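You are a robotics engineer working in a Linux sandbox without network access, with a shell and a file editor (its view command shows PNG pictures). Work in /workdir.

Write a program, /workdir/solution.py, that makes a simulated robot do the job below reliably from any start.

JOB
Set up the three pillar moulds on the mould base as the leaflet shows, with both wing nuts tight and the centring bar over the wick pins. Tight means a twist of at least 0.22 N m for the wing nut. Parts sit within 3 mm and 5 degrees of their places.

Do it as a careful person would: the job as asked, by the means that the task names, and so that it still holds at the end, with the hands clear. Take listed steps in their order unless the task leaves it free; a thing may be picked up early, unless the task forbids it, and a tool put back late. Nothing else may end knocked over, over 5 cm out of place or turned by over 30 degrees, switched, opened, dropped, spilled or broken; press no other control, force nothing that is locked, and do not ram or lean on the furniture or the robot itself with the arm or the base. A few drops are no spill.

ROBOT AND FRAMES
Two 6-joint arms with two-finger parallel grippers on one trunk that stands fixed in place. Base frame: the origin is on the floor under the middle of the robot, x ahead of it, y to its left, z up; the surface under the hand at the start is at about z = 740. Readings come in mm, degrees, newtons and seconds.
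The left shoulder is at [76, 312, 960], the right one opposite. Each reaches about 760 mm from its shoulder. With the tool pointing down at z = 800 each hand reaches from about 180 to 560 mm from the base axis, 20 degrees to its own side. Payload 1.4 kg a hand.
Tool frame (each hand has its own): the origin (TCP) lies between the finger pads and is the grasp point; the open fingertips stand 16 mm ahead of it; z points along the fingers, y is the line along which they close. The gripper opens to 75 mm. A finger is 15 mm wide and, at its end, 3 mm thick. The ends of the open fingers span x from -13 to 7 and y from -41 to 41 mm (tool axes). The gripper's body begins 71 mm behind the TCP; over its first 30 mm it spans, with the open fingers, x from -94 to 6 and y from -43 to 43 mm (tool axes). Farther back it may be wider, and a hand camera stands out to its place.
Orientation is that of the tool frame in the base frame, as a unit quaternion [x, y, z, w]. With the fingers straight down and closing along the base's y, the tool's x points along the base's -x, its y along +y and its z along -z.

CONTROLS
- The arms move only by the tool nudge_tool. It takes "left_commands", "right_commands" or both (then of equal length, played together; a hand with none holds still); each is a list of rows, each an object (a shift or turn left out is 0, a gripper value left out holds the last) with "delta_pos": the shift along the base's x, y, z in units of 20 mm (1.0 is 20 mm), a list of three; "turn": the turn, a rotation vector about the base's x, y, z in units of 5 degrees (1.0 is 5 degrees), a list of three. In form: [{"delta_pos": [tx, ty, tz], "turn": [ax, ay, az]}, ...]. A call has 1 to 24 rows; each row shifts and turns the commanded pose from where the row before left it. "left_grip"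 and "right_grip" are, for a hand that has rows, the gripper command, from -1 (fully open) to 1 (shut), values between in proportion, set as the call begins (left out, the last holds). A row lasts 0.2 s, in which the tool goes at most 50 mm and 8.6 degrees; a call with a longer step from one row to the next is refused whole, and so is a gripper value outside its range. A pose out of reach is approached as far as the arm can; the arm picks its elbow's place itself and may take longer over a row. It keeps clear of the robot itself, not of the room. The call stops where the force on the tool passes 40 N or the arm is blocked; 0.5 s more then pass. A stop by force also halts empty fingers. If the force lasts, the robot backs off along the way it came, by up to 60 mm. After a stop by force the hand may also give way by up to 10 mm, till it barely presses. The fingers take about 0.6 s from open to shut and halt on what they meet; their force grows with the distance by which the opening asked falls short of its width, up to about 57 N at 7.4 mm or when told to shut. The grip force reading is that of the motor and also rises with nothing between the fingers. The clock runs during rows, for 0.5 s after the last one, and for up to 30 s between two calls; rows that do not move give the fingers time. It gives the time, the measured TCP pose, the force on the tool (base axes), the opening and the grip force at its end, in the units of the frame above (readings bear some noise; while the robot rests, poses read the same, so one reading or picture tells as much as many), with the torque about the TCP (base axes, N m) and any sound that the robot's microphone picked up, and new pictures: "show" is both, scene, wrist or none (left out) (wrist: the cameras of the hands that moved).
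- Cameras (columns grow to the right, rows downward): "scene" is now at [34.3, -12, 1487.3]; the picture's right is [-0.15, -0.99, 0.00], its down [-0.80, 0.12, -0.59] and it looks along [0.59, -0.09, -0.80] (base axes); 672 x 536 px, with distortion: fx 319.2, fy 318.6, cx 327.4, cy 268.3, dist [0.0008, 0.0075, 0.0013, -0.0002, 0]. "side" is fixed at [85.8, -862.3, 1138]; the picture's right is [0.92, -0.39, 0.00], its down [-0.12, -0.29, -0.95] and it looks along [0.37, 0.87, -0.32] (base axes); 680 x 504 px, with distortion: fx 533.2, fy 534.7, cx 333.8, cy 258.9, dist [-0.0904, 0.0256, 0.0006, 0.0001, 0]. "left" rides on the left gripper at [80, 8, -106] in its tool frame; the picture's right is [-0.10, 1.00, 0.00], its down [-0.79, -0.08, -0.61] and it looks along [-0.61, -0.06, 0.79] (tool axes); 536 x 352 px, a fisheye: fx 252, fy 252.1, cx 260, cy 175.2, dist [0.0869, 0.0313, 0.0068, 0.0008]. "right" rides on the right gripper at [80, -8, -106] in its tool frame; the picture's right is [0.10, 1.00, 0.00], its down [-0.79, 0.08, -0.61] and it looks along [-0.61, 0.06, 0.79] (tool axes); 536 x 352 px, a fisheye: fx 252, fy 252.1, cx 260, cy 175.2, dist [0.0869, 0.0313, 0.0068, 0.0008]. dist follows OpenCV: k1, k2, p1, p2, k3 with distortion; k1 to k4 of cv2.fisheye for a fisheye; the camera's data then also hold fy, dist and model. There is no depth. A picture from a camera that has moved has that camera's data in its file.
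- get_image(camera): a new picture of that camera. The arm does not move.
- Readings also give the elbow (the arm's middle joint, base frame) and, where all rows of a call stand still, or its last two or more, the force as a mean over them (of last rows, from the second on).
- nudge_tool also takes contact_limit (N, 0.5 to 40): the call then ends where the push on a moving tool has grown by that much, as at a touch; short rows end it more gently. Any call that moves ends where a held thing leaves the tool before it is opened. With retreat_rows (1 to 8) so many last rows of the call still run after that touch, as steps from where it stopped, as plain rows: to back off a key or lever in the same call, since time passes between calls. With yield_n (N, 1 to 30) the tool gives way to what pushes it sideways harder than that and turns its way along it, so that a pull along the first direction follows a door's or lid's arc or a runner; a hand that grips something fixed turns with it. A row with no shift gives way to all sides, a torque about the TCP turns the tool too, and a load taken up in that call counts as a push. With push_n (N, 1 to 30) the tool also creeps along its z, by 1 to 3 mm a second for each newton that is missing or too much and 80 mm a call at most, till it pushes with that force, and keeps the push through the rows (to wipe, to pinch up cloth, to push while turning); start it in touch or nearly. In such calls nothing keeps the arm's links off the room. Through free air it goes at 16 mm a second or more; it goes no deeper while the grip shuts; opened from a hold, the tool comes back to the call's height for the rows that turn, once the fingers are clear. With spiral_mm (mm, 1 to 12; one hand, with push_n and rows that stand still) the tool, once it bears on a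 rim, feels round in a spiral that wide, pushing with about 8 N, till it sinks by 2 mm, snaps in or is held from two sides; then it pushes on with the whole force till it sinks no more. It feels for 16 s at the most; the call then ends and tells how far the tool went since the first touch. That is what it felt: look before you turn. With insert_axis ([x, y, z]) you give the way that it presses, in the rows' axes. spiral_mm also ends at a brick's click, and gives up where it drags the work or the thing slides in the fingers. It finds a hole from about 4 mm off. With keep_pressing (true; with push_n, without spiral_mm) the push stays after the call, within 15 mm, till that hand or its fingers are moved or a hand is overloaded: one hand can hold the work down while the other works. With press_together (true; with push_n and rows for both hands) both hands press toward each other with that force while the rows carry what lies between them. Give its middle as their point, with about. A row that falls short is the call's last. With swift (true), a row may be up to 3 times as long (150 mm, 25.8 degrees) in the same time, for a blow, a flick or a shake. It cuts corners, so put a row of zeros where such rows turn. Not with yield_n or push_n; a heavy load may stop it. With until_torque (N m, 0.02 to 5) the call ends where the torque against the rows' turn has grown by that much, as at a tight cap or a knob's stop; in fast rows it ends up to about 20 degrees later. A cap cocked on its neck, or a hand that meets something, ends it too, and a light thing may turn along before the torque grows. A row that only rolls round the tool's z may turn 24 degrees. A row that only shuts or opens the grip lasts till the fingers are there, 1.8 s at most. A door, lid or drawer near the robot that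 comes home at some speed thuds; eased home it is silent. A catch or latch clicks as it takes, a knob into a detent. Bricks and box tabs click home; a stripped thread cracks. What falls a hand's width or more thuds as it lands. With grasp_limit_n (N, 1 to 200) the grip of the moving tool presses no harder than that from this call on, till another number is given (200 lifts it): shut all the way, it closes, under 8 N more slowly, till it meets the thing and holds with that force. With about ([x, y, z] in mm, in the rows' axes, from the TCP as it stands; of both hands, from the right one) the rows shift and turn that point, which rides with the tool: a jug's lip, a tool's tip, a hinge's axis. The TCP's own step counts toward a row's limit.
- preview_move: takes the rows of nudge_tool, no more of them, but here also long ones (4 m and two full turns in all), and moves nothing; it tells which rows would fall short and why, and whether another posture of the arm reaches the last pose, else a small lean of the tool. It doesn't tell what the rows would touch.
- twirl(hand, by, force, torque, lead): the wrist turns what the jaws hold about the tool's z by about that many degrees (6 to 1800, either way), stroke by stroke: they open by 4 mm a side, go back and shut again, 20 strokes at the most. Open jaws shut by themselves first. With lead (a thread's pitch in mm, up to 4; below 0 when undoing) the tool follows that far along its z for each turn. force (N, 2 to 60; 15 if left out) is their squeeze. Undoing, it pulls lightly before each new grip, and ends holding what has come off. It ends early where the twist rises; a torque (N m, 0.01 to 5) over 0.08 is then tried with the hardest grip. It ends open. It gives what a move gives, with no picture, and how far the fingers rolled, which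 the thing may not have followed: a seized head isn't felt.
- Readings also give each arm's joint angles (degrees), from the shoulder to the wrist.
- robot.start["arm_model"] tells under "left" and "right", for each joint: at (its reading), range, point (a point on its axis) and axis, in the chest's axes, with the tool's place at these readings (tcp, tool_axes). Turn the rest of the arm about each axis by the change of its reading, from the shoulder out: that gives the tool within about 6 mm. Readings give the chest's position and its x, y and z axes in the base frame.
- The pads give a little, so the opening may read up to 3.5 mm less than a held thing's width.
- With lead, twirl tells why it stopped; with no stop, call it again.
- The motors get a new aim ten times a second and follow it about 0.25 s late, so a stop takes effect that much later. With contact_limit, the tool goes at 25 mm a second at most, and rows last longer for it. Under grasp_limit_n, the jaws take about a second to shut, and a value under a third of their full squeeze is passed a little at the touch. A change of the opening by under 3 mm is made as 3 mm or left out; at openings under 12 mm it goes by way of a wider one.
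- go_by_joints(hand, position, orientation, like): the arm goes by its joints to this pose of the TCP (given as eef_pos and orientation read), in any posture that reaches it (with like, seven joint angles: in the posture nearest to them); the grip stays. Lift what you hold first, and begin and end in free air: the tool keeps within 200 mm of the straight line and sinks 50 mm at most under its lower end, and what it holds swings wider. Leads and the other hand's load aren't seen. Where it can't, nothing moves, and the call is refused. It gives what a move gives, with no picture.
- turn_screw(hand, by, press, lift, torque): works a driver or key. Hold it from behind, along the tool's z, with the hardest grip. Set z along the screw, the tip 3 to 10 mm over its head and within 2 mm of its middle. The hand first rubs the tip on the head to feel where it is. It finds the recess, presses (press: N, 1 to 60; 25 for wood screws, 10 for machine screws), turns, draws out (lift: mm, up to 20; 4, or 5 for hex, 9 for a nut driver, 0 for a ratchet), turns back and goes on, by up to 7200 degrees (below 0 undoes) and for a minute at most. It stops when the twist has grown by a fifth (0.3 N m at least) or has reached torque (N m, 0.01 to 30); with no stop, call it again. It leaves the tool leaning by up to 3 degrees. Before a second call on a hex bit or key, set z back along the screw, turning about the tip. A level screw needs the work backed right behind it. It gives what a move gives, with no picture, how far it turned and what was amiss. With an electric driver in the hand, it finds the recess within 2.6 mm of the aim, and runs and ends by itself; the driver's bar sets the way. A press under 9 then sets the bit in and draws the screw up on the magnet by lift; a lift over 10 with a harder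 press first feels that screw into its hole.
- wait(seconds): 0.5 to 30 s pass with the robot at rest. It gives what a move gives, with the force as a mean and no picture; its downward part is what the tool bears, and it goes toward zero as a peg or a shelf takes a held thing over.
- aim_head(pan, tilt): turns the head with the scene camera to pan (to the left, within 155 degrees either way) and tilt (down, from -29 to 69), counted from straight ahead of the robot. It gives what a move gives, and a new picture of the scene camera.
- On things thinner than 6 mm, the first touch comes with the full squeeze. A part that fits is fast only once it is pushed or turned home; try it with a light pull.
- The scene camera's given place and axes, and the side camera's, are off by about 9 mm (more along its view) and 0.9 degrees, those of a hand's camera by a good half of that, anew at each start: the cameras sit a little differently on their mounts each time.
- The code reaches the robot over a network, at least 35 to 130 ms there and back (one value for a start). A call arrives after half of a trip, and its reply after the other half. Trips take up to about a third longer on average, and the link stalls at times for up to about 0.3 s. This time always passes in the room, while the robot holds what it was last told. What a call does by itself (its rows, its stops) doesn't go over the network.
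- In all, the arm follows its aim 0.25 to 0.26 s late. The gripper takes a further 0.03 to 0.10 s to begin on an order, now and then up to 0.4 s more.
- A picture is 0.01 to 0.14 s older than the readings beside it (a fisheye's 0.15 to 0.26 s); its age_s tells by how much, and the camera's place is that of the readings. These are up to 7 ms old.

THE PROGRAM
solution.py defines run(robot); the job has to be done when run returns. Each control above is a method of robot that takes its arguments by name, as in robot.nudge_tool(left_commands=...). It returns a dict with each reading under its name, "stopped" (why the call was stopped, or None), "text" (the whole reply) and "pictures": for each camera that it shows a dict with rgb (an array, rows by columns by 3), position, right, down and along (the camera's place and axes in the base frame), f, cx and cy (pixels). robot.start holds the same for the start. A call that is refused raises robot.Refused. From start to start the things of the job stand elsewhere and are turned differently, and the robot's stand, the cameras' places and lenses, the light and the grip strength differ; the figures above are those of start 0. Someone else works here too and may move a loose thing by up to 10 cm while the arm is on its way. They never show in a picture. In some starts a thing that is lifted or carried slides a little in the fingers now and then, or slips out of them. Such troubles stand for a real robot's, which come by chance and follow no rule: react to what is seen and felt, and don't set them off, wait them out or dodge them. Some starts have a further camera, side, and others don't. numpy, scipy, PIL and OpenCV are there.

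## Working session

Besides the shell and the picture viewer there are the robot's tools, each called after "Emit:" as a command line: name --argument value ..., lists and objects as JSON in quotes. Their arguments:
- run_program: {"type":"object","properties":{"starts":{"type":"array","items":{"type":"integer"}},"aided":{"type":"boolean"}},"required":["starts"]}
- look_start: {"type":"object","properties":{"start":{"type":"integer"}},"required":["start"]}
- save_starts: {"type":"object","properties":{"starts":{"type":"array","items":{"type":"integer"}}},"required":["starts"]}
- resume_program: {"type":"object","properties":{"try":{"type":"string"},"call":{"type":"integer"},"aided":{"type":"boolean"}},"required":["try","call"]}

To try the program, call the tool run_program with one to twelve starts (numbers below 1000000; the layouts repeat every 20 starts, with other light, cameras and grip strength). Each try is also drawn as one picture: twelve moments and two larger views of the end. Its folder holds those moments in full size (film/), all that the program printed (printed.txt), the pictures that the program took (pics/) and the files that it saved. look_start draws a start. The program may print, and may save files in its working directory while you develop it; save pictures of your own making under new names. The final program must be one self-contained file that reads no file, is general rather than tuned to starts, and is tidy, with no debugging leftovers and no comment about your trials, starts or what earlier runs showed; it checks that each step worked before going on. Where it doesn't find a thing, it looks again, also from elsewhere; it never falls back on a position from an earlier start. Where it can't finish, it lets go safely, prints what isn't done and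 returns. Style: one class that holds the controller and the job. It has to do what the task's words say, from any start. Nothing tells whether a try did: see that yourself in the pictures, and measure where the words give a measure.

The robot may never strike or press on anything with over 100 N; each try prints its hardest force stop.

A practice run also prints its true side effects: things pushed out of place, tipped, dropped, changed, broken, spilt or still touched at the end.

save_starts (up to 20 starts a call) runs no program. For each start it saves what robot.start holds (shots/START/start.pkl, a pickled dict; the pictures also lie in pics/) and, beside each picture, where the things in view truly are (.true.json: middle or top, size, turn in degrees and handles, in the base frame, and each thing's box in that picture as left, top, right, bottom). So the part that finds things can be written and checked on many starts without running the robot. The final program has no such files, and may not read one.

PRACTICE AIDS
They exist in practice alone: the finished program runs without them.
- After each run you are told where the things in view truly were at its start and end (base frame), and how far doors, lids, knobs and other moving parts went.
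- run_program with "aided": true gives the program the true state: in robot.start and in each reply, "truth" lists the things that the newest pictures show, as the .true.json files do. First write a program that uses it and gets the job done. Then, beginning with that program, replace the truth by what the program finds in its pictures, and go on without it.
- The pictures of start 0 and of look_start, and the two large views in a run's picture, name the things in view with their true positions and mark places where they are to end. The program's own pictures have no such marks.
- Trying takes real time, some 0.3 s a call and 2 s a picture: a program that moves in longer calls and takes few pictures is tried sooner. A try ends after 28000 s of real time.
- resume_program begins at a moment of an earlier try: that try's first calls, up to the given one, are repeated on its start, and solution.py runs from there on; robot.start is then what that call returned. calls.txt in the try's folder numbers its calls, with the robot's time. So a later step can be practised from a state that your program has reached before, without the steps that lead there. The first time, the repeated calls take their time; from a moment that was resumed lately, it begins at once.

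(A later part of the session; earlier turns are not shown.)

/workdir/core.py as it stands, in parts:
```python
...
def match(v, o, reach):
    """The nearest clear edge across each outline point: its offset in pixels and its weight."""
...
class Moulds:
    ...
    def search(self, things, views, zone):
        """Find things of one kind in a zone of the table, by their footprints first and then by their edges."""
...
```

```bash
cd /workdir; cat src/vis.py; cat src/seek.py
```

```text
"""Sets up three pillar moulds on their base: seals, wick pins, tubes, clamp plate, wing nuts and centring bar.

Things are found by fitting the edges of their shapes to the pictures. The arms and hand cameras are first calibrated
against the base and the two boards, and each later picture of one of these corrects the hand's place again.
Lengths are in mm, angles in degrees; T is a 4 x 4 pose, R a rotation, P an array of points and q a posture.
"""
from functools import lru_cache
from types import SimpleNamespace as Bag

import cv2
import numpy as np
from numpy.linalg import norm
from scipy.optimize import least_squares
from scipy.spatial import ConvexHull
from scipy.spatial.transform import Rotation

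X, Y, Z = np.eye(3)


# Geometry

def unit(v):
    v = np.asarray(v, float)
    return v / (norm(v, axis=-1, keepdims=True) + 1e-12)


def cross(a, b):
    """The cross product along the last axis; for small arrays much quicker than numpy's."""
    return a[..., [1, 2, 0]] * b[..., [2, 0, 1]] - a[..., [2, 0, 1]] * b[..., [1, 2, 0]]


def turn(v):
    """Rotation matrix of a rotation vector in degrees."""
    return cv2.Rodrigues(np.radians(np.asarray(v, float)))[0]


def turn_of(R):
    """Rotation vectors in degrees of one or many rotation matrices."""
    return np.degrees([cv2.Rodrigues(M)[0] for M in R.reshape(-1, 3, 3)]).reshape(R.shape[:-1])


def frame(p=(0, 0, 0), R=None):
    T = np.eye(4)
    T[:3, 3] = p
    if R is not None:
        T[:3, :3] = R
    return T


def inv(T):
    return frame(-T[:3, 3] @ T[:3, :3], T[:3, :3].T)


def put(T, P):
    """The points P of the frame T in outer axes."""
    return np.asarray(P, float) @ T[:3, :3].T + T[:3, 3]


def moved(T, d):
    """T shifted by d[:3] and turned by d[3:] about its own origin, in outer axes."""
    return frame(T[:3, 3] + d[:3], turn(d[3:]) @ T[:3, :3])


def gap(A, B):
    """The d with moved(B, d) == A."""
    return np.concatenate([(A - B)[..., :3, 3], turn_of(A[..., :3, :3] @ B[..., :3, :3].swapaxes(-1, -2))], -1)


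def spin(axis, degrees):
    """Rotation matrices about one axis for an array of angles."""
    x, y, z = axis
    K = np.array([[0, -z, y], [z, 0, -x], [-y, x, 0]])
    a = np.radians(degrees)[..., None, None]
    return np.eye(3) + np.sin(a) * K + (1 - np.cos(a)) * (K @ K)


def angle(axis, a, b):
    """The angle from a to b about the axis, in degrees."""
    return np.degrees(np.arctan2(cross(a, b) @ axis, (a * b).sum(-1) - (a @ axis) * (b @ axis)))


def heading(T):
    """The turn of a pose about the vertical, without its lean."""
    return spin(Z, angle(Z, X, T[:3, 0]))


def wrap(degrees, period=360):
    return (degrees + period / 2) % period - period / 2


def frames(p, R):
    """An array of poses from arrays of places and axes."""
    T = np.zeros(np.broadcast_shapes(np.shape(p)[:-1], np.shape(R)[:-2]) + (4, 4))
    T[..., :3, :3], T[..., :3, 3], T[..., 3, 3] = R, p, 1
    return T


def spread(*axes):
    """All combinations of the given values, one flat array for each axis."""
    return [a.ravel() for a in np.meshgrid(*(np.asarray(a, float) for a in axes), indexing='ij')]


# Shapes and how cameras see them

BRASSY = .56
CHANNELS = {None: [1, 1, 1, 0, 0], 'red': [0, 0, 0, 1, 0], 'brass': [0, 0, 0, 0, 1]}


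def solid(points, sign=1, style='step', pitch=3.0, tint=None):
    """A convex body (sign 1) or cavity (sign -1) with sample points along its edges."""
    points = np.asarray(points, float)
    hull = ConvexHull(points)
    normals = hull.equations[:, :3]
    rows = []
    for i, face in enumerate(hull.simplices):
        for k, j in enumerate(hull.neighbors[i]):
            if j > i and normals[i] @ normals[j] < .99999:
                a, b = points[np.delete(face, k)]
                length = norm(b - a)
                n = max(1, round(length / pitch))
                rows += [np.r_[a + (b - a) * (s + .5) / n, (b - a) / length, normals[i], normals[j], length / n]
                         for s in range(n)]
    return Bag(sign=sign, style=style, tint=tint, planes=np.unique(hull.equations.round(5), axis=0),
               edges=np.array(rows), points=points[hull.vertices], centre=points.mean(0),
               reach=norm(points - points.mean(0), axis=1).max())


def ring(r, z, x=0., n=None):
    """Points on a level circle."""
    a = np.linspace(0, 2 * np.pi, n or (48 if r > 12 else 24 if r > 3 else 16), endpoint=False)
    r = r / np.cos(a[1] / 2) ** .7
    return np.c_[x + r * np.cos(a), r * np.sin(a), z + 0 * a]


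def rod(r, z0, z1, x=0., r1=None, **more):
    """An upright cylinder or cone."""
    low = ring(r, z0, x)
    return solid(np.r_[low, ring(r1 or r, z1, x, len(low))], **more)


def box(xs, ys, zs, **more):
    return solid([(x, y, z) for x in xs for y in ys for z in zs], **more)


def depth_in(solids, P, D, start=.15, end=None):
    """How much material the rays P + t D pass for t from start to end."""
    total = np.zeros(len(P))
    end = np.full(len(P), 1e4) if end is None else end
    for s in solids:
        w = s.centre - P
        near = np.flatnonzero((w * w).sum(1) - (w * D).sum(1) ** 2 < s.reach ** 2)
        if len(near):
            rate = D[near] @ s.planes[:, :3].T
            t = -(P[near] @ s.planes[:, :3].T + s.planes[:, 3]) / np.where(abs(rate) < 1e-9, 1e-9, rate)
            t0 = np.maximum(np.where(rate <= -1e-9, t, -1e9).max(1), start)
            t1 = np.minimum(np.where(rate > -1e-9, t, 1e9).min(1), end[near])
            total[near] += s.sign * np.maximum(t1 - t0, 0)
    return total


def make_view(pic, white=1.):
    """A picture with its camera, freed of the colour cast, and the channels in which edges are sought."""
    rgb = pic['rgb']
    axes = Rotation.from_matrix(np.array([pic['right'], pic['down'], pic['along']], float).T).as_matrix()
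    v = Bag(rgb=rgb, T=frame(pic['position'], axes), f=(pic['f'], pic.get('fy', pic['f'])),
            c=(pic['cx'], pic['cy']), k=list(pic.get('dist', [0] * 5)),
            fish=pic.get('model') == 'fisheye', size=np.array(rgb.shape[1::-1]))
    v.smooth = cv2.GaussianBlur((rgb / white).astype(np.float32), (0, 0), .6)
    v.level = float(np.percentile(v.smooth[..., 1], 80))
    r, g, b = np.moveaxis(v.smooth, 2, 0) * (180 / v.level)
    v.channels = np.dstack([(r + g + b) / 3, 1.6 * (r - g), 1.1 * ((r + g) / 2 - b),
                            *(np.minimum(tint_map(v, tint), 1.1) * 120 for tint in ('red', 'brass'))])
    v.free = np.ones(rgb.shape[:2], np.uint8)
    return v


def tint_map(v, tint):
    """How well each pixel answers to a tint, from about 0 to about 1."""
    r, g, b = np.moveaxis(v.smooth, 2, 0)
    total = r + g + b + .15 * v.level
    if tint == 'brass':
        brass = (np.minimum(r, g) - b) / total / .24
        glare = np.clip((v.rgb[..., 1].astype(np.float32) - 218) / 55, 0, 1)
        patches = cv2.connectedComponents((brass + glare > BRASSY).astype(np.uint8))[1]
        share = np.bincount(patches.ravel(), (brass > BRASSY).ravel()) / np.maximum(np.bincount(patches.ravel()), 1)
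        return brass + glare * (share > .1)[patches]
    return {'red': lambda: (r - g) / total / .33,
            'blue': lambda: (b - r) / total / .3,
            'wood': lambda: np.minimum((r - b) / total / .1, 3 - 4 * tint_map(v, 'red')),
            'grey': lambda: np.minimum(1.3 - (2 * g - r - b) / total / .03, 2 - abs(r - b) / total / .04),
            'gold': lambda: (tint_map(v, 'brass') - .5) / .2,
            'shade': lambda: 2 - g / v.level / .4}[tint]()


def lens(v, C):
    """Pixels of points given in the camera's frame."""
    k, (x, y, z) = v.k, np.moveaxis(C, -1, 0)
    if v.fish:
        r = np.sqrt(x * x + y * y) + 1e-9
        t = np.minimum(np.arctan2(r, z), 1.6)
        tt = t * t
        m = t * (1 + tt * (k[0] + tt * (k[1] + tt * (k[2] + tt * k[3])))) / r
        x, y = x * m, y * m
    else:
        x, y = np.clip([x, y] / np.maximum(z, 1), -2, 2)
        rr = x * x + y * y
        m = 1 + rr * (k[0] + rr * (k[1] + rr * k[4]))
        x, y = x * m + 2 * k[2] * x * y + k[3] * (rr + 2 * x * x), y * m + 2 * k[3] * x * y + k[2] * (rr + 2 * y * y)
    return np.stack([x * v.f[0] + v.c[0], y * v.f[1] + v.c[1]], -1)


def pixel(v, P):
    """Pixels of points given in the base frame."""
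    return lens(v, put(inv(v.T), P))


def ray(v, uv):
    """The direction of sight through a pixel."""
    uv = np.asarray(uv, float)
    w = (uv - v.c) / v.f
    for _ in range(40):
        r = norm(w, axis=-1, keepdims=True) + 1e-9
        C = np.concatenate([w * np.sin(r) / r, np.cos(r)] if v.fish else [w, r * 0 + 1], -1)
        w = w + .5 * (uv - lens(v, C * 100)) / v.f
    return unit(C) @ v.T[:3, :3].T


def at_height(v, uv, z):
    """The point of the level z that a pixel shows."""
    d = ray(v, uv)
    return v.T[:3, 3] + d * ((z - v.T[2, 3]) / np.minimum(d[..., 2], -.05))[..., None]


def sample(image, uv):
    """The values of an image at an array of pixels."""
    flat = uv.reshape(-1, 2).astype(np.float32)
    flat = np.r_[flat, np.zeros((-len(flat) % 512, 2), np.float32)].reshape(-1, 512, 2)
    out = cv2.remap(image, flat, None, cv2.INTER_LINEAR, borderMode=cv2.BORDER_REPLICATE)
    return out.reshape((-1,) + image.shape[2:])[:uv.size // 2].reshape(uv.shape[:-1] + image.shape[2:])


def edges_seen(v, shape, T, bodies):
    """The edge points of a shape at T that the view should show; of a tinted shape only its silhouette."""
    eye = put(inv(T), v.T[:3, 3])
    rows = []
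    for s in shape:
        if s.style:
            e = s.edges
            d = eye - e[:, :3]
            limb = (d * e[:, 6:9]).sum(1) * (d * e[:, 9:12]).sum(1) < 0
            sharp = (e[:, 6:9] * e[:, 9:12]).sum(1) < .8
            keep = limb if s.tint or s.style == 'limb' else sharp | (limb & (s.sign > 0))
            if s.style in ('line', 'top'):
                keep = e[:, 2] > s.points[:, 2].max() - .01
            e = e[keep]
            manner = np.tile([s.style == 'line', *CHANNELS[s.tint]], (len(e), 1))
            rows.append(np.c_[put(T, e[:, :3]), e[:, 3:6] @ T[:3, :3].T, e[:, 12], manner])
    e = np.concatenate(rows)
    uv = pixel(v, e[:, :3])
    ok = ((uv > 3) & (uv < v.size - 4)).all(1)
    ok[ok] = v.free[tuple(uv[ok, ::-1].round().astype(int).T)] > 0
    for body, at in bodies:
        Q = put(inv(at), e[ok, :3])
        D = put(inv(at), v.T[:3, 3]) - Q
        start = -300 if body is shape and shape[0].tint else .15
        ok[ok] = depth_in(body, Q, unit(D), start, norm(D, axis=1)) < .3
    return e[ok]


def outline(v, shape, T, others=(), mates=()):
    """What the view should show of a shape at T and of the mates that are fixed to it, with the others in the way."""
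    bodies = [(shape, T), *((mate, T @ at) for mate, at in mates)]
    e = np.concatenate([edges_seen(v, *body, [*bodies, *others]) for body in bodies])
    uv = pixel(v, e[:, :3])
    along = pixel(v, e[:, :3] + .1 * e[:, 3:6]) - uv
    return Bag(P=put(inv(T), e[:, :3]), uv=uv, normal=unit(along[:, ::-1] * [1, -1]), line=e[:, 7] > 0,
               channels=e[:, 8:], span=np.minimum(norm(along, axis=1) * 10 * e[:, 6], 6))


def profiles(v, o, reach):
    """Edge strength across each outline point, every half pixel."""
    s = np.arange(-2 * reach - 3, 2 * reach + 3.1) / 2
    along = o.normal[:, ::-1] * [1, -1]
    uv = o.uv[:, None, None] + o.normal[:, None, None] * s[:, None, None] + along[:, None, None] * np.c_[[-1, 0, 1]]
    I = sample(v.channels, uv).mean(2) * o.channels[:, None]
    step = norm(I[:, 4:-2] - I[:, 2:-4], axis=2)
    dip = np.maximum(np.minimum(I[:, 6:, 0], I[:, :-6, 0]) - I[:, 3:-3, 0], 0)
    dip = np.where(dip > 0, (I[:, 6:, 0] + I[:, :-6, 0]) / 2 - I[:, 3:-3, 0], 0)
    return s[3:-3], np.where(o.line[:, None], dip, step)


def match(v, o, reach):
    """The nearest clear edge across each outline point: its offset in pixels and its weight."""
    s, g = profiles(v, o, reach)
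    mid, before, after = g[:, 1:-1], g[:, :-2], g[:, 2:]
    worth = (mid >= before) * (mid > after) * mid / (mid + 12) * np.exp(-(s[1:-1] / reach) ** 2)
    i = np.arange(len(g)), worth.argmax(1)
    offset = s[1:-1][i[1]] + .25 * (after[i] - before[i]) / np.maximum(2 * mid[i] - before[i] - after[i], 1e-3)
    weight = (worth[i] > 0) * mid[i] ** 2 / (mid[i] ** 2 + 36)
    return np.clip(offset, -reach, reach), weight


def fit(views, shape, T, doubt, others=(), reaches=(5, 3, 2, 2), prior=None, slack=.01, mates=()):
    """Move the shape till its edges lie on those in the views.

    doubt is how far (mm, degrees) the prior may be off; each view may be shifted by about slack mm."""
    prior = T if prior is None else prior
    n = 6 + 2 * len(views)
    stiff = np.diag([0] * 6 + [(norm(v.T[:3, 3] - T[:3, 3]) / v.f[0] / slack) ** 2 for v in views for _ in 'uv'])
    stiff[:6, :6] = np.diag(1 / np.array(doubt, float) ** 2) if np.ndim(doubt) == 1 else np.linalg.inv(doubt)
    shifts = np.zeros((len(views), 2))
    for reach in reaches:
        rows, misses, weights, spans = [], [], [], []
        for i, v in enumerate(views):
            o = outline(v, shape, T, others, mates)
            if len(o.P) > 5:
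                A = np.zeros((len(o.P), n))
                A[:, :6] = np.transpose([((pixel(v, put(moved(T, d), o.P)) - o.uv) * o.normal).sum(1) * 20
                                         for d in np.eye(6) / 20])
                A[:, 6 + 2 * i:8 + 2 * i] = o.normal
                o.uv = o.uv + shifts[i]
                offset, weight = match(v, o, reach)
                rows, misses, weights, spans = rows + [A], misses + [-offset], weights + [weight], spans + [o.span]
        if not rows:
            return Bag(T=T, score=0., seen=0., info=stiff[:6, :6])
        A, r, weight, span = map(np.concatenate, (rows, misses, weights, spans))
        d = np.zeros(n)
        for soft in (reach / 2, reach / 3, reach / 4, reach / 5):
            w = .5 * weight * span / (1 + ((r + A @ d) / soft) ** 2)
            info = A.T @ (A * w[:, None]) + stiff
            d = -np.linalg.solve(info, A.T @ (w * r) + stiff @ np.r_[gap(T, prior), shifts.ravel()])
        T, shifts = moved(T, d[:6]), shifts + d[6:].reshape(-1, 2)
    return Bag(T=T, score=(weight * span) @ np.exp(-(r + A @ d) ** 2) / span.sum(), seen=span.sum(),
               info=np.linalg.inv(np.linalg.inv(info)[:6, :6]))


def best_of(fits):
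    return max(fits, key=lambda f: f.score)


def grain(image):
    """Edge direction as a doubled-angle vector that saturates with contrast."""
    gx, gy = (cv2.Sobel(image, -1, *d).reshape(image.shape[:2] + (-1,)) / 8 for d in ((1, 0), (0, 1)))
    return np.dstack([(gx * gx - gy * gy).sum(2), 2 * (gx * gy).sum(2)]) / ((gx * gx + gy * gy).sum(2) + 30)[..., None]


def slide(views, shape, T, reach, others=(), mates=(), turns=(0,), level=False):
    """The pose that the views bear out best within reach pixels, across the line of sight or on the level."""
    outlines = [outline(v, shape, T, others, mates) for v in views]
    P = np.concatenate([o.P for o in outlines])
    if len(P) < 6:
        return T
    middle, last = put(T, P).mean(0), views[-1]
    axis = Z if level else unit(middle - last.T[:3, 3])
    across = unit(np.cross(axis, X if level else last.T[:3, 1]))
    a, b, spins = spread(*[np.arange(-reach, reach + .1, 1.5)] * 2, turns)
    R = spin(axis, spins)
    shifts = (np.outer(a, across) + np.outer(b, np.cross(axis, across))) * norm(middle - last.T[:3, 3]) / last.f[0]
    poses, votes = frames(middle + shifts - R @ middle, R) @ T, 0
    stride = 1 + len(P) // 400
    for v, o in zip(views, outlines):
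        if len(o.P):
            if not hasattr(v, 'grain'):
                v.grain = cv2.GaussianBlur(grain(v.channels[..., :3]) * v.free[..., None], (0, 0), 1.2)
            doubled = np.c_[o.normal[:, 0] ** 2 - o.normal[:, 1] ** 2, 2 * o.normal.prod(1)] * o.span[:, None]
            points = np.insert(o.P, 3, 1, axis=1)[::stride].astype(np.float32)
            batches = np.array_split((inv(v.T) @ poses)[:, :3].swapaxes(1, 2).astype(np.float32), 1 + len(poses) // 400)
            grains = (sample(v.grain, lens(v, points @ B)).reshape(len(B), -1) for B in batches)
            votes = votes + np.concatenate([g @ doubled[::stride].ravel() for g in grains])
    return poses[np.argmax(votes * (1 - .15 * (a * a + b * b) / reach ** 2))]
from shapes import *
#--
# Charts of the table

CELL = 2.
GROUND = np.dstack(np.meshgrid(np.arange(150, 900, CELL), np.arange(-820, 640, CELL)))


def colour_cast(pic):
    """The camera's colour cast, judged by the table top, which is the greenest wide thing in sight."""
    v = make_view(pic)
    uv = pixel(v, np.insert(GROUND[::5, ::5].reshape(-1, 2), 2, TABLE, axis=1))
    colours = sample(cv2.blur(v.rgb.astype(np.float32), (5, 5)), uv[((uv > 3) & (uv < v.size - 4)).all(1)])
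    colours = colours[(colours.max(1) > 70) & (colours.max(1) < 245)]
    colours /= colours.sum(1, keepdims=True)
    order = np.argsort(colours[:, 1] - colours[:, 0])
    return np.median(colours[order[len(order) * 7 // 10:]], 0) / [.322, .347, .331]


def chart(views, z, tint):
    """The views laid on the level z and merged into one map of a tint and of the edges' direction."""
    P = np.insert(GROUND, 2, z, axis=2)
    total, weights = 0, .05
    for v in views:
        uv = pixel(v, P)
        sight = v.T[:3, 3] - P
        sharpness = np.clip(400 * sight[..., 2] / (sight * sight).sum(2), 0, 1) ** 2
        weight = (sample(np.pad(v.free[2:-2, 2:-2], 2), uv) * sharpness)[..., None]
        shown = np.dstack([sample(tint_map(v, tint).clip(0, 1), uv), grain(sample(v.channels[..., :3], uv))])
        total, weights = total + shown * weight, weights + weight
    field = (total / weights).astype(np.float32)
    if tint in ('red', 'gold'):
        field[..., 1:] *= np.minimum(2 * cv2.dilate(field[..., 0], np.ones((9, 9))), 1)[..., None]
    return field


def matches(field, footprint, yaws, zone, count):
    """The places in a zone, with their turns, at which a footprint fits a chart best."""
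    half = int(norm(footprint, axis=1).max() / CELL) + 8
    best, turns = np.zeros((2,) + zone.shape)
    for yaw in yaws:
        mask = np.zeros((2 * half + 1,) * 2, np.uint8)
        points = (footprint @ spin(Z, yaw)[:2, :2].T / CELL + half) * 16
        cv2.fillConvexPoly(mask, cv2.convexHull(points.astype(np.int32)), 255, cv2.LINE_AA, 4)
        band = cv2.dilate(mask, cv2.getStructuringElement(cv2.MORPH_ELLIPSE, (13, 13))) - mask
        edges = grain(cv2.GaussianBlur(mask / 4., (0, 0), .8))
        kernel = np.dstack([mask / mask.sum() - .7 * band / band.sum(), edges * 2 / norm(edges, axis=2).sum()])
        score = sum(cv2.filter2D(field[..., i], -1, kernel[..., i], borderType=cv2.BORDER_CONSTANT) for i in range(3))
        best, turns = np.maximum(score, best), np.where(score > best, yaw, turns)
    peaks = np.argwhere(zone & (best > .25) & (best == cv2.dilate(best, np.ones((11, 11)))))
    peaks = peaks[np.argsort(-best[tuple(peaks.T)])[:count]]
    return [(best[i, j], frame([*GROUND[i, j], 0], spin(Z, turns[i, j]))) for i, j in peaks]
```

```bash
cd /workdir; ls runs | tail -40 | tr '\n' ' '; echo; cat > ts.py <<'E'
import glob,re,numpy as np
rows=[]
for d in sorted(glob.glob('runs/04[0-9]_start*/log.txt')+glob.glob('runs/051_*/log.txt')):
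    L=open(d).read().split('\n'); run=d[5:-8]
    for i,l in enumerate(L):
        if l.startswith('>> SEAT') and 'bar' not in l[:12]:
            name=l[8:].split(' True')[0].split(' False')[0]
            fs=[float(re.search(r'score (\S+)',x).group(1)) for x in L[i-2:i] if 'fit#' in x]
            seen=[float(re.search(r'seen (\S+)',x).group(1)) for x in L[i-2:i] if 'fit#' in x]
            if fs: rows.append((name.split()[-1],run,name,max(fs),max(seen),'True' in l,l[8:]))
for k in sorted({r[0] for r in rows}):
    R=[r for r in rows if r[0]==k]; s=np.array([r[3] for r in R if r[5]])
    print(k,len(R),np.percentile(s,[0,2,10,50,90]).round(2),'seen',np.percentile([r[4] for r in R],[0,2,10,50]))
    for r in sorted(R,key=lambda r:r[3])[:5]: print('   ',r[1],r[3],r[4],r[6])
E
python ts.py
```

```text
046_start103 046_start105 046_start107 046_start109 046_start110 046_start111 046_start112 046_start13 046_start16 046_start17 046_start2 046_start6 047_start200 047_start201 047_start203 047_start204 047_start208 047_start209 047_start214 047_start215 047_start218 047_start219 048_start214 048_start218 049_start214 050_start302 050_start305 050_start306 050_start307 050_start310 050_start311 050_start312 050_start313 050_start316 050_start317 051_start306 051_start307 051_start313 051_start317 052_start17 
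nut 66 [0.44 0.44 0.47 0.58 0.67] seen [159.  160.  164.5 174. ]
    040_start3 0.44 176.0 wing nut True ([406.0, -118.0, 867.0], -61, 0) ([394.0, -122.0, 865.0], 118.0, 0)
    045_start16 0.44 163.0 wing nut True ([374.0, -135.0, 867.0], -36, 1) ([375.0, -136.0, 865.0], 144.0, 0)
    046_start16 0.44 160.0 wing nut True ([374.0, -135.0, 866.0], -36, 0) ([375.0, -136.0, 865.0], 143.0, 0)
    046_start6 0.44 181.0 wing nut True ([493.0, 21.0, 867.0], -69, 0) ([499.0, 20.0, 865.0], 110.0, 0)
    040_start3 0.45 181.0 wing nut True ([587.0, -228.0, 867.0], -91, 1) ([575.0, -233.0, 865.0], 89.0, 0)
pin 106 [0.5  0.57 0.59 0.68 0.77] seen [ 43.   88.3 153.  244.5]
    048_start218 0.5 250.0 medium wick pin True ([416.0, -60.0, 809.0], -26, 0) ([413.0, -57.0, 808.0], -103.0, 1)
    045_start2 0.57 260.0 large wick pin True ([339.0, -56.0, 809.0], -20, 0) ([345.0, -58.0, 808.0], -124.0, 1)
    046_start103 0.57 118.0 large wick pin True ([444.0, -143.0, 809.0], -31, 0) ([434.0, -146.0, 808.0], -115.0, 1)
    044_start11 0.58 298.0 medium wick pin True ([425.0, -111.0, 809.0], -35, 0) ([427.0, -112.0, 808.0], -107.0, 0)
    045_start16 0.58 243.0 small wick pin True ([364.0, -90.0, 809.0], -17, 0) ([367.0, -92.0, 808.0], -87.0, 3)
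plate 34 [0.68 0.68 0.7  0.78 0.86] seen [ 941.    982.58 1010.7  1628.  ]
    040_start3 0.68 1557.0 clamp plate True ([497.0, -173.0, 846.0], 148, 0) ([485.0, -178.0, 846.0], 148.0, 0)
    051_start307 0.68 1569.0 clamp plate True ([377.0, -114.0, 845.0], -148, 0) ([376.0, -114.0, 846.0], -149.0, 0)
    046_start2 0.69 1599.0 clamp plate True ([398.0, -61.0, 845.0], 174, 0) ([405.0, -63.0, 846.0], 175.0, 0)
    046_start6 0.7 1605.0 clamp plate True ([512.0, -84.0, 846.0], 100, 0) ([517.0, -85.0, 846.0], 100.0, 0)
    045_start2 0.71 1606.0 clamp plate True ([398.0, -61.0, 845.0], 174, 0) ([404.0, -63.0, 846.0], 175.0, 0)
seal 112 [0.64 0.67 0.75 0.83 0.88] seen [ 99.   103.76 143.   186.  ]
    040_start9 0.64 102.0 small seal True ([499.0, -281.0, 766.0], -73, 0) ([499.0, -277.0, 767.0], -50.0, 5)
    044_start15 0.67 232.0 large seal True ([499.0, -147.0, 766.0], -58, 0) ([510.0, -147.0, 767.0], -2.0, 4)
    045_start14 0.67 204.0 medium seal True ([399.0, -113.0, 766.0], -45, 0) ([396.0, -114.0, 767.0], 5.0, 4)
    045_start8 0.67 188.0 medium seal True ([356.0, -208.0, 766.0], 58, 0) ([353.0, -206.0, 766.0], 35.0, 2)
    044_start19 0.72 221.0 large seal True ([500.0, 87.0, 766.0], 53, 0) ([500.0, 86.0, 766.0], -165.0, 0)
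tube 105 [0.42 0.64 0.66 0.74 0.82] seen [210.  259.4 288.2 333. ]
    045_start6 0.21 210.0 medium tube False ([512.0, -80.0, 806.0], 10, 1) ([473.0, -68.0, 788.0], 65.0, 121)
    045_start2 0.42 364.0 medium tube True ([398.0, -61.0, 803.0], -35, 0) ([398.0, -59.0, 807.0], -103.0, 13)
    040_start3 0.6 312.0 medium tube True ([497.0, -173.0, 803.0], -1, 0) ([483.0, -177.0, 803.0], -136.0, 0)
    040_start17 0.64 411.0 medium tube False ([464.0, -37.0, 803.0], 4, 2) ([480.0, -36.0, 803.0], -38.0, 0)
    044_start19 0.64 326.0 small tube True ([382.0, 70.0, 803.0], -21, 0) ([381.0, 69.0, 803.0], -50.0, 180)
```

```bash
cd /workdir; cat runs/050_start313/printed.txt; ls runs/050_start313 | head; ls runs/050_start313/pics | wc -l; grep -n ">> lower\|>> press\|>> PUSH\|>> SEAT\|>>   is" runs/051_start313/log.txt | grep -A0 "" | sed -n 1,70p | cut -c1-170
```

```text
The moulds are set up.
calls.txt
film
film.png
pics
printed.txt
solution.py
360
343:>> lower [ 0.4 -0.3 -2.7 -0.2 -0.2 -0.1] [0.9, -1.2, 2.9]
346:>> press [ 0.5  1.  -1.9  0.   0.   0. ] [-0.1, 0.2, -0.8]
350:>> PUSH True [ 0.2  0.2 -1.9  0.1  0.1 -0.1] [-0.2, -0.1, -0.4]
351:>>   is ([357.0, -24.0, 766.0], -20.0, 0)
359:>> SEAT large seal True ([357.0, -27.0, 766.0], -91, 0) ([357.0, -24.0, 765.0], -20.0, 0)
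433:>> lower [ 1.  -1.8  0.4 -0.4 -0.4 -0. ] [-0.3, -1.2, 4.1]
436:>> press [ 1.2 -1.5  1.5 -0.2 -0.2 -0.4] [-1.7, 2.0, -0.1]
440:>> PUSH True [ 1.5 -1.5  1.4 -0.1 -0.2 -0.4] [-1.1, 0.3, -0.1]
441:>>   is ([328.0, -77.0, 768.0], -116.0, 3)
449:>> SEAT medium seal True ([325.0, -78.0, 766.0], -76, 0) ([328.0, -77.0, 767.0], -116.0, 4)
525:>> lower [ 0.2 -0.8 -0.1 -0.2 -0.1 -0.1] [1.7, -1.1, -0.1]
529:>> press [ 0.8 -0.2 -1.2 -0.1 -0.1  0.4] [-0.1, -0.4, 0.1]
533:>> PUSH True [ 0.1 -0.3 -1.3 -0.2 -0.   0.3] [0.7, -0.5, 0.6]
534:>>   is ([296.0, -127.0, 766.0], -148.0, 0)
542:>> SEAT small seal True ([294.0, -129.0, 766.0], -46, 0) ([295.0, -127.0, 765.0], -151.0, 0)
622:>> lower [-0.1 -0.3 -0.7  0.   0.1 -0. ] [0.0, 0.6, 9.0]
629:>> press [ 0.2 -0.2  0.3 -0.1 -0.3  0.1] [-1.8, 2.7, 1.6]
633:>> PUSH True [ 0.1 -0.1  0.6 -0.1 -0.3  0.3] [-0.6, 0.6, 0.4]
634:>>   is ([358.0, -25.0, 808.0], -152.0, 1)
642:>> SEAT large wick pin True ([357.0, -27.0, 809.0], -76, 0) ([358.0, -25.0, 808.0], -152.0, 1)
718:>> lower [-0.1 -1.3 11.4 -0.4 -0.2 -0. ] [-0.4, 0.9, 9.8]
728:>> press [-0.3 -0.7 12.7 -0.3 -0.1 -0.1] [-1.3, 0.2, -0.6]
732:>> PUSH False [ 1.7 -2.7 13.  -0.3 -0.   0.1] [-1.1, 1.0, -0.9]
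733:>>   is ([328.0, -78.0, 822.0], -156.0, 1)
750:>> lower [ 0.9 -1.4 10.5 -0.5 -0.4 -0. ] [1.9, -1.7, 6.4]
757:>> press [ 0.3 -0.7 -0.9 -0.3 -0.4 -0.1] [-1.5, 1.9, -0.4]
761:>> PUSH True [-0.2 -0.9 -1.3 -0.2  0.  -0.2] [-1.2, 3.1, -1.3]
762:>>   is ([326.0, -76.0, 808.0], -153.0, 1)
770:>> SEAT medium wick pin True ([325.0, -78.0, 809.0], -76, 0) ([326.0, -76.0, 808.0], -153.0, 1)
843:>> lower [-0.1 -0.7 14.  -0.6 -0.1  0.2] [-0.4, 0.2, 10.9]
850:>> press [-0.8 -0.1  0.5 -0.5 -0.  -0.1] [2.6, -4.4, 2.1]
855:>> PUSH True [-0.   0.1  0.4 -0.5 -0.1  0.1] [0.2, -0.2, 0.9]
856:>>   is ([296.0, -126.0, 808.0], -95.0, 1)
864:>> SEAT small wick pin True ([294.0, -129.0, 809.0], -31, 0) ([296.0, -126.0, 808.0], -95.0, 1)
937:>> lower [ 0.6  0.6 -2.2  0.2  0.1  0.1] [-0.4, 0.8, 0.0]
940:>> press [ 0.4  0.1 -1.7 -0.3 -0.   0.1] [3.0, -2.8, -1.0]
945:>> PUSH True [-0.5  0.  -1.9 -0.3 -0.1  0.1] [-0.6, 0.0, -0.6]
946:>>   is ([357.0, -23.0, 803.0], 115.0, 1)
954:>> SEAT large tube True ([357.0, -27.0, 803.0], -91, 0) ([357.0, -23.0, 803.0], 115.0, 0)
1027:>> lower [-0.8 -0.8 -2.5 -0.   0.2  0. ] [-1.4, 0.9, 0.1]
1030:>> press [-0.5 -1.2 -2.3 -0.3  0.2  0.3] [0.5, 0.6, -1.1]
1034:>> PUSH True [-0.1 -1.2 -1.9 -0.1  0.2  0.3] [-0.4, 0.3, 0.4]
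1035:>>   is ([326.0, -75.0, 803.0], 104.0, 0)
1043:>> SEAT medium tube True ([325.0, -78.0, 803.0], -76, 0) ([326.0, -75.0, 803.0], 104.0, 0)
1159:>> lower [-0.3 -2.6 -1.5 -1.1  0.   0.1] [-2.4, -1.3, 4.5]
1228:>> lower [ 1.2  0.   5.9 -0.1 -0.3  0.2] [-0.4, 0.5, 4.1]
1232:>> press [ 1.4  0.3  6.6  0.2 -0.4  0.2] [1.2, 1.5, -1.0]
1236:>> PUSH False [ 2.8  0.3  6.8  0.1 -0.3  0.3] [0.8, 0.5, -0.6]
1237:>>   is ([297.0, -125.0, 812.0], 52.0, 179)
1257:>> lower [-0.4 -0.1 -2.6  0.2  0.  -0.1] [0.3, -0.4, 1.7]
1260:>> press [ 0.  -0.  -1.9 -0.5 -0.6 -0.1] [1.2, -0.8, -0.6]
1264:>> PUSH True [-0.7 -0.8 -1.6 -0.5 -0.5 -0. ] [1.1, -0.9, 0.5]
1265:>>   is ([293.0, -126.0, 803.0], 52.0, 179)
1273:>> SEAT small tube True ([294.0, -129.0, 803.0], -46, 0) ([294.0, -127.0, 803.0], 52.0, 180)
1406:>> lower [-0.5  0.3 -0.9 -0.1 -0.1  0.2] [-1.4, -1.8, 3.3]
1409:>> press [-0.2  1.2  0.2  0.1  0.6 -0.1] [-0.5, -1.0, -2.9]
1413:>> PUSH True [-0.1  0.7  0.2  0.   0.6 -0.1] [0.1, -0.1, -1.8]
1414:>>   is ([326.0, -75.0, 847.0], 58.0, 1)
1422:>> SEAT clamp plate True ([325.0, -78.0, 846.0], 58, 0) ([326.0, -75.0, 846.0], 58.0, 0)
1480:>> lower [-0.6 -0.4 -0.5  0.1  0.3 -0.1] [-1.7, -0.1, 6.7]
1608:>> lower [-0.2 -0.4 -1.7 -0.  -0.1 -0.1] [-1.6, -1.0, 9.5]
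1621:>> SEAT wing nut True ([270.0, -168.0, 867.0], -30, 0) ([271.0, -166.0, 865.0], -31.0, 0)
1676:>> lower [-1.8  0.  -1.9 -0.4  0.4 -0.3] [-4.3, -0.4, 13.2]
1805:>> lower [ 0.2  0.6 -0.8  0.  -0.2 -0. ] [1.8, 2.1, 4.0]
1818:>> SEAT wing nut True ([381.0, 12.0, 867.0], -31, 0) ([382.0, 15.0, 866.0], -32.0, 0)
2363:>> lower [ 0.3  0.7 -1.1  0.  -0.2 -0. ] [-0.1, 0.0, 4.7]
2371:>>   is (array([  0.,  -0., 116.]), 0.0, 2)
2390:>> SEAT bar True [-0.5 -1.  -0.   0.  -0.1  0.2] (array([  0.,  -0., 115.]), 0.0, 0)
```

```bash
cd /workdir; cat pw.py; ls runs/050_start313/pics | grep png | sed -n 60,110p | tr '\n' ' '; head -5 runs/050_start313/calls.txt | cut -c1-200; grep -n "get_image" runs/050_start313/calls.txt | sed -n 78,105p | cut -c1-120
```

```text
# pw.py run cols size picnum... (file numbers; a-b for ranges)
import sys,glob,os,cv2,numpy as np
run=sys.argv[1]; num=lambda f:int(os.path.basename(f).split('_')[0])
fs=sorted(glob.glob(f'runs/{run}/pics/*.png'),key=num); cols,size=int(sys.argv[2]),int(sys.argv[3]); ims=[]
for a in sys.argv[4:]:
    lo,hi=(map(int,a.split('-')) if '-' in a else (int(a),int(a)))
    for f in fs:
        if lo<=num(f)<=hi:
            im=cv2.resize(cv2.imread(f),(size,int(size*352/536)),interpolation=cv2.INTER_CUBIC); cv2.putText(im,os.path.basename(f)[:-4],(5,18),0,.6,(0,255,255),1); ims.append(im)
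while len(ims)%cols: ims.append(ims[0]*0)
cv2.imwrite('v/a.png',np.vstack([np.hstack(ims[i:i+cols]) for i in range(0,len(ims),cols)]))
139_left.png 143_right.png 147_right.png 150_right.png 153_right.png 157_right.png 162_left.png 166_left.png 172_left.png 188_left.png 194_left.png 205_left.png 209_left.png 213_left.png 216_left.png 220_left.png 235_left.png 242_left.png 253_left.png 258_left.png 261_left.png 264_left.png 268_left.png 284_left.png 291_left.png 302_left.png 307_left.png 311_left.png 314_left.png 318_left.png 329_left.png 333_left.png 340_left.png 355_left.png 359_left.png 362_left.png 366_left.png 370_left.png 380_left.png 388_left.png 394_left.png 408_left.png 412_left.png 415_left.png 418_left.png 422_left.png 433_left.png 438_left.png 444_left.png 459_left.png 463_left.png 1 2.2 s nudge_tool
2 4.0 s nudge_tool
3 7.7 s nudge_tool
4 8.9 s aim_head
5 18.1 s nudge_tool
371:371 628.5 s get_image
374:374 633.3 s get_image
378:378 640.6 s get_image
388:388 654.9 s get_image
393:393 660.2 s get_image
399:399 666.4 s get_image
413:413 692.7 s get_image
417:417 696.7 s get_image
420:420 703.2 s get_image
423:423 707.9 s get_image
427:427 713.4 s get_image
439:439 731.5 s get_image
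445:445 740.9 s get_image
457:457 760.9 s get_image
461:461 765.5 s get_image
464:464 771.9 s get_image
467:467 777.4 s get_image
471:471 783.4 s get_image
484:484 802.6 s get_image
490:490 811.2 s get_image
500:500 824.8 s get_image
504:504 829.0 s get_image
507:507 835.1 s get_image
510:510 839.9 s get_image
514:514 848.3 s get_image
523:523 864.5 s get_image
534:534 882.0 s get_image
537:537 886.7 s get_image
```

```bash
cd /workdir; cat > ts2.py <<'E'
import glob,re,numpy as np
for d in sorted(glob.glob('runs/04[0-9]_start*/log.txt')+glob.glob('runs/051_*/log.txt')):
    L=[l for l in open(d).read().split('\n') if l.startswith('>>')]; run=d[5:-8]; cur=None; out=[]
    for l in L:
        if l.startswith('>> PLAN'): cur=l if 'tube' in l and 'final True' in l else None; cur and out.append('|'+l[8])
        if cur:
            m=re.match(r'>> (lower|press) \[([^\]]*)\] \[([^\]]*)\]',l)
            if m:
                g=np.array(m.group(2).split(),float); f=np.array(m.group(3).split(','),float)
                out.append(f"{m.group(1)[0]}{g[2]:.0f}"+(f"({f[2]:.0f}N)" if m.group(1)=='lower' else ''))
            if l.startswith('>>   is') and '(' in l: out.append('t'+l.split(',')[2].split(']')[0].strip()[1:-2]+'/'+str(min(int(l.split(',')[-1][:-1]),180-int(l.split(',')[-1][:-1]))))
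    print(run,' '.join(out))
E
python ts2.py
```

```text
040_start16 
040_start17 |l l7(2N) p8 t11/3 l8(3N) p8 t11/5 l8(3N) p9 t13/2 l-1(0N) p-1 t03/0 |m l4(2N) p-2 t03/1 |m l7(3N) p-1 t03/0 |s l6(4N) p-1 t03/0
040_start3 |l l-1(2N) p-1 t03/0 |m l7(3N) p7 t12/2 l8(7N) p9 t12/0 l8(6N) p8 t12/1 l8(4N) p0 t05/5 |s l8(3N) p8 t13/0 l8(4N) p8 t12/2 l8(4N) p8 t13/3 l8(4N) p8 t12/1 l8(4N) p8 t12/2 l-1(4N) p-0 t03/0
040_start6 
040_start7 |l l7(4N) p7 t11/2 l5(2N) p-1 t03/0 |m l6(2N) p-2 t03/0 |s l7(6N) p9 t12/1 l8(7N) p9 t13/0 l8(8N) p8 t12/1 l7(5N) p10 t13/0 l7(6N) p8 t12/0 l-1(3N) p-1 t03/0
040_start9 |l l6(9N) p-0 t03/1 |m l7(7N) p8 t12/1 l-1(2N) p-1 t04/1 |s l7(5N) p8 t12/1 l7(4N) p-0 t04/2
044_start0 |l l7(9N) p2 t03/0 |m l-1(1N) p-1 t03/1 |s l6(4N) p-0 t03/2
044_start1 |l l7(2N) p7 t11/3 l-1(2N) p-1 t03/0 |m l-1(2N) p0 t05/1 |s l-2(1N) p-2 t03/0
044_start11 |l l-1(1N) p-1 t03/1 |m l7(4N) p6 t11/3 l6(3N) p-0 t04/1 |s l-1(3N) p-1 t04/1
044_start15 |l l-2(2N) p-2 t03/0 |m l-2(-0N) p-2 t03/1 |s l5(2N) p-1 t04/2
044_start19 |l l5(4N) p-1 t03/1 |m l5(6N) p-1 t03/1 |s l6(4N) p6 t11/4 l-1(1N) p-1 t03/1
044_start2 
045_start1 |l l5(4N) p-2 t03/0 |m l-2(0N) p-2 t03/0 |s l-1(3N) p-1 t03/1
045_start13 
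045_start14 |l l-1(-0N) p-2 t03/0 |m l-2(0N) p-2 t03/1 |s l5(3N) p-1 t03/1
045_start16 |l l5(5N) p-1 t03/0 |m l6(4N) p7 t12/1 l-2(2N) p-2 t03/1 |s l-2(-0N) p-2 t03/1
045_start17 |l l6(1N) p1 t05/4 |m l5(4N) p-1 t04/2 |s l-2(2N) p-2 t03/1
045_start18 |l l-1(3N) p0 t04/0 |m l6(2N) p0 t04/2 |s l7(2N) p8 t12/1 l7(4N) p-1 t03/0
045_start2 |l l7(4N) p8 t12/2 l-1(1N) p-2 t03/0 |m l6(3N) p3 t09/7 |s l-2(1N) p-2 t03/0
045_start4 |l l5(2N) p-2 t03/0 |m l6(3N) p-1 t04/1 |s l-2(1N) p-1 t03/1
045_start6 |l l-2(0N) p-1 t03/1 |m l6(7N) p-0 t13/21
045_start8 |l l-2(4N) p-1 t03/0 |m l-2(3N) p-2 t03/1 |s l-1(2N) p-1 t03/1
046_start103 |l l5(2N) p-1 t03/0 |m l-2(3N) p-2 t03/1 |s l-1(3N) p-2 t03/0
046_start105 |l l-2(2N) p-1 t03/0 |m l6(4N) p-1 t03/1 |s l-1(2N) p-1 t03/0
046_start107 |l l5(6N) p-1 t03/1 |m l-2(3N) p-1 t03/1 |s l-2(3N) p-2 t03/0
046_start109 
046_start110 |l l-2(2N) p-2 t03/0 |m l5(2N) p1 t04/3 |s l5(4N) p-1 t04/1
046_start111 |l l-1(1N) p-2 t03/0 |m l6(4N) p8 t13/2 l-2(2N) p-2 t03/0 |s l6(5N) p-1 t03/0
046_start112 |l l6(4N) p-1 t03/0 |m l6(4N) p-2 t03/0 |s l-2(3N) p-2 t03/0
046_start13 |l l-2(0N) p-2 t03/1 |m l-2(1N) p-1 t03/1 |s l-1(-1N) p-1 t03/1
046_start16 |l l5(4N) p-2 t03/1 |m l-2(1N) p-2 t03/1 |s l-2(-2N) p-2 t03/1
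046_start17 |l l-1(1N) p-1 t03/0 |m l4(2N) p-2 t04/1 |s l-2(0N) p-1 t03/1
046_start2 |l l-2(2N) p-1 t03/0 |m l-2(1N) p-2 t03/1 |s l-2(2N) p-2 t03/1
046_start6 |l l-2(2N) p-2 t03/0 |m l-2(1N) p-1 t04/0 |s l7(3N) p6 t11/7 l7(3N) p6 t10/8 l8(3N) p7 t11/12 l8(3N) p6 t10/14 l9(5N) p8 t10/16 l9(3N) p9 t11/17 l9(3N) p12 t14/9 l5(3N) p1 t05/8
048_start214 |l l-2(0N) p-2 t03/1 |m l-2(1N) p-1 t03/1 |s l-0(4N) p-1 t03/0
048_start218 |l l6(3N) p-1 t03/0 |m l-1(2N) p-1 t03/1 |s l8(5N) p8 t13/2 l7(4N) p8 t12/3 l7(3N) p7 t12/1 l-1(1N) p-1 t04/1
049_start214 
051_start306 |l l6(3N) p-1 t03/1 |m l-2(2N) p-1 t03/1 |s l-2(0N) p-1 t03/0
051_start307 |l l6(4N) p-1 p-1 t04/1 |m l-0(3N) p-1 t03/0 |s l6(6N) p8 t13/1 l-2(2N) p0 t06/0
051_start313 |l l-2(0N) p-2 t03/1 |m l-2(0N) p-2 t03/0 |s l6(4N) p7 t12/1 l-3(2N) p-2 t03/1
051_start317 |l l-2(0N) p-0 t04/2 |m l-2(2N) p-1 t04/2 |s l6(2N) p1 t05/1
```

```bash
cd /workdir; ls runs/050_start313/pics | grep png | sort -n | sed -n 78,100p | tr '\n' ' '; python pw.py 050_start313 3 536 359-422
```

```text
380_left.png 388_left.png 394_left.png 408_left.png 412_left.png 415_left.png 418_left.png 422_left.png 433_left.png 438_left.png 444_left.png 459_left.png 463_left.png 466_left.png 469_left.png 473_left.png 486_left.png 492_left.png 504_left.png 509_left.png 512_left.png 515_left.png 519_left.png 
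```

View /workdir/v/a.png

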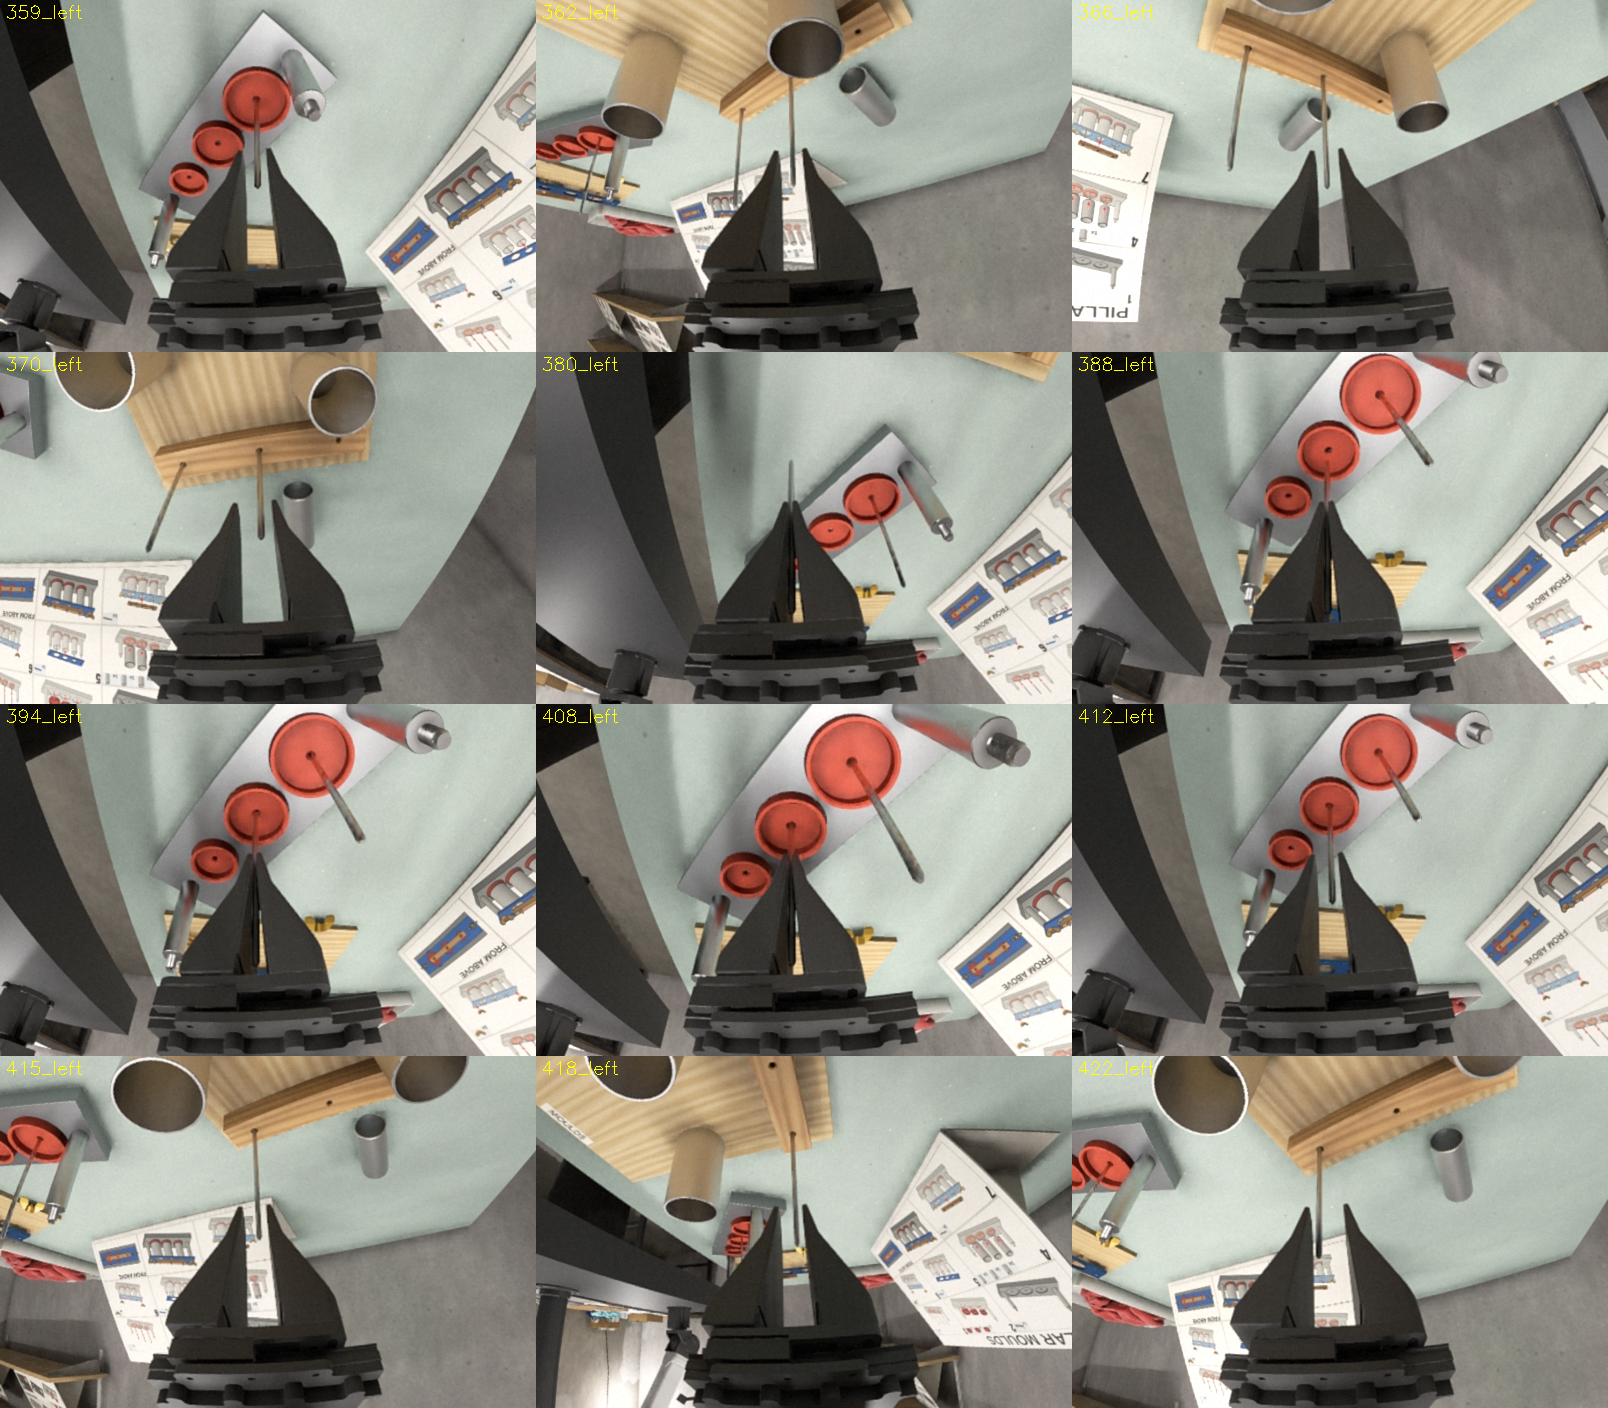

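```bash
cd /workdir; python pw.py 050_start313 3 536 473-512; sed -n 484,512p runs/050_start313/calls.txt | tr '\n' ';'
```

```text
484 802.6 s get_image;485 806.6 s nudge_tool;486 807.8 s nudge_tool;487 808.9 s nudge_tool;488 810.1 s nudge_tool;489 811.1 s wait;490 811.2 s get_image;491 812.6 s nudge_tool;492 813.8 s nudge_tool;493 815.0 s nudge_tool;494 816.5 s nudge_tool;495 817.9 s nudge_tool;496 819.3 s nudge_tool;497 822.5 s nudge_tool;498 823.6 s nudge_tool;499 824.7 s wait;500 824.8 s get_image;501 825.9 s nudge_tool;502 827.8 s nudge_tool;503 828.9 s wait;504 829.0 s get_image;505 834.0 s nudge_tool;506 835.0 s wait;507 835.1 s get_image;508 838.8 s nudge_tool;509 839.9 s wait;510 839.9 s get_image;511 843.8 s nudge_tool;512 847.1 s nudge_tool;
```

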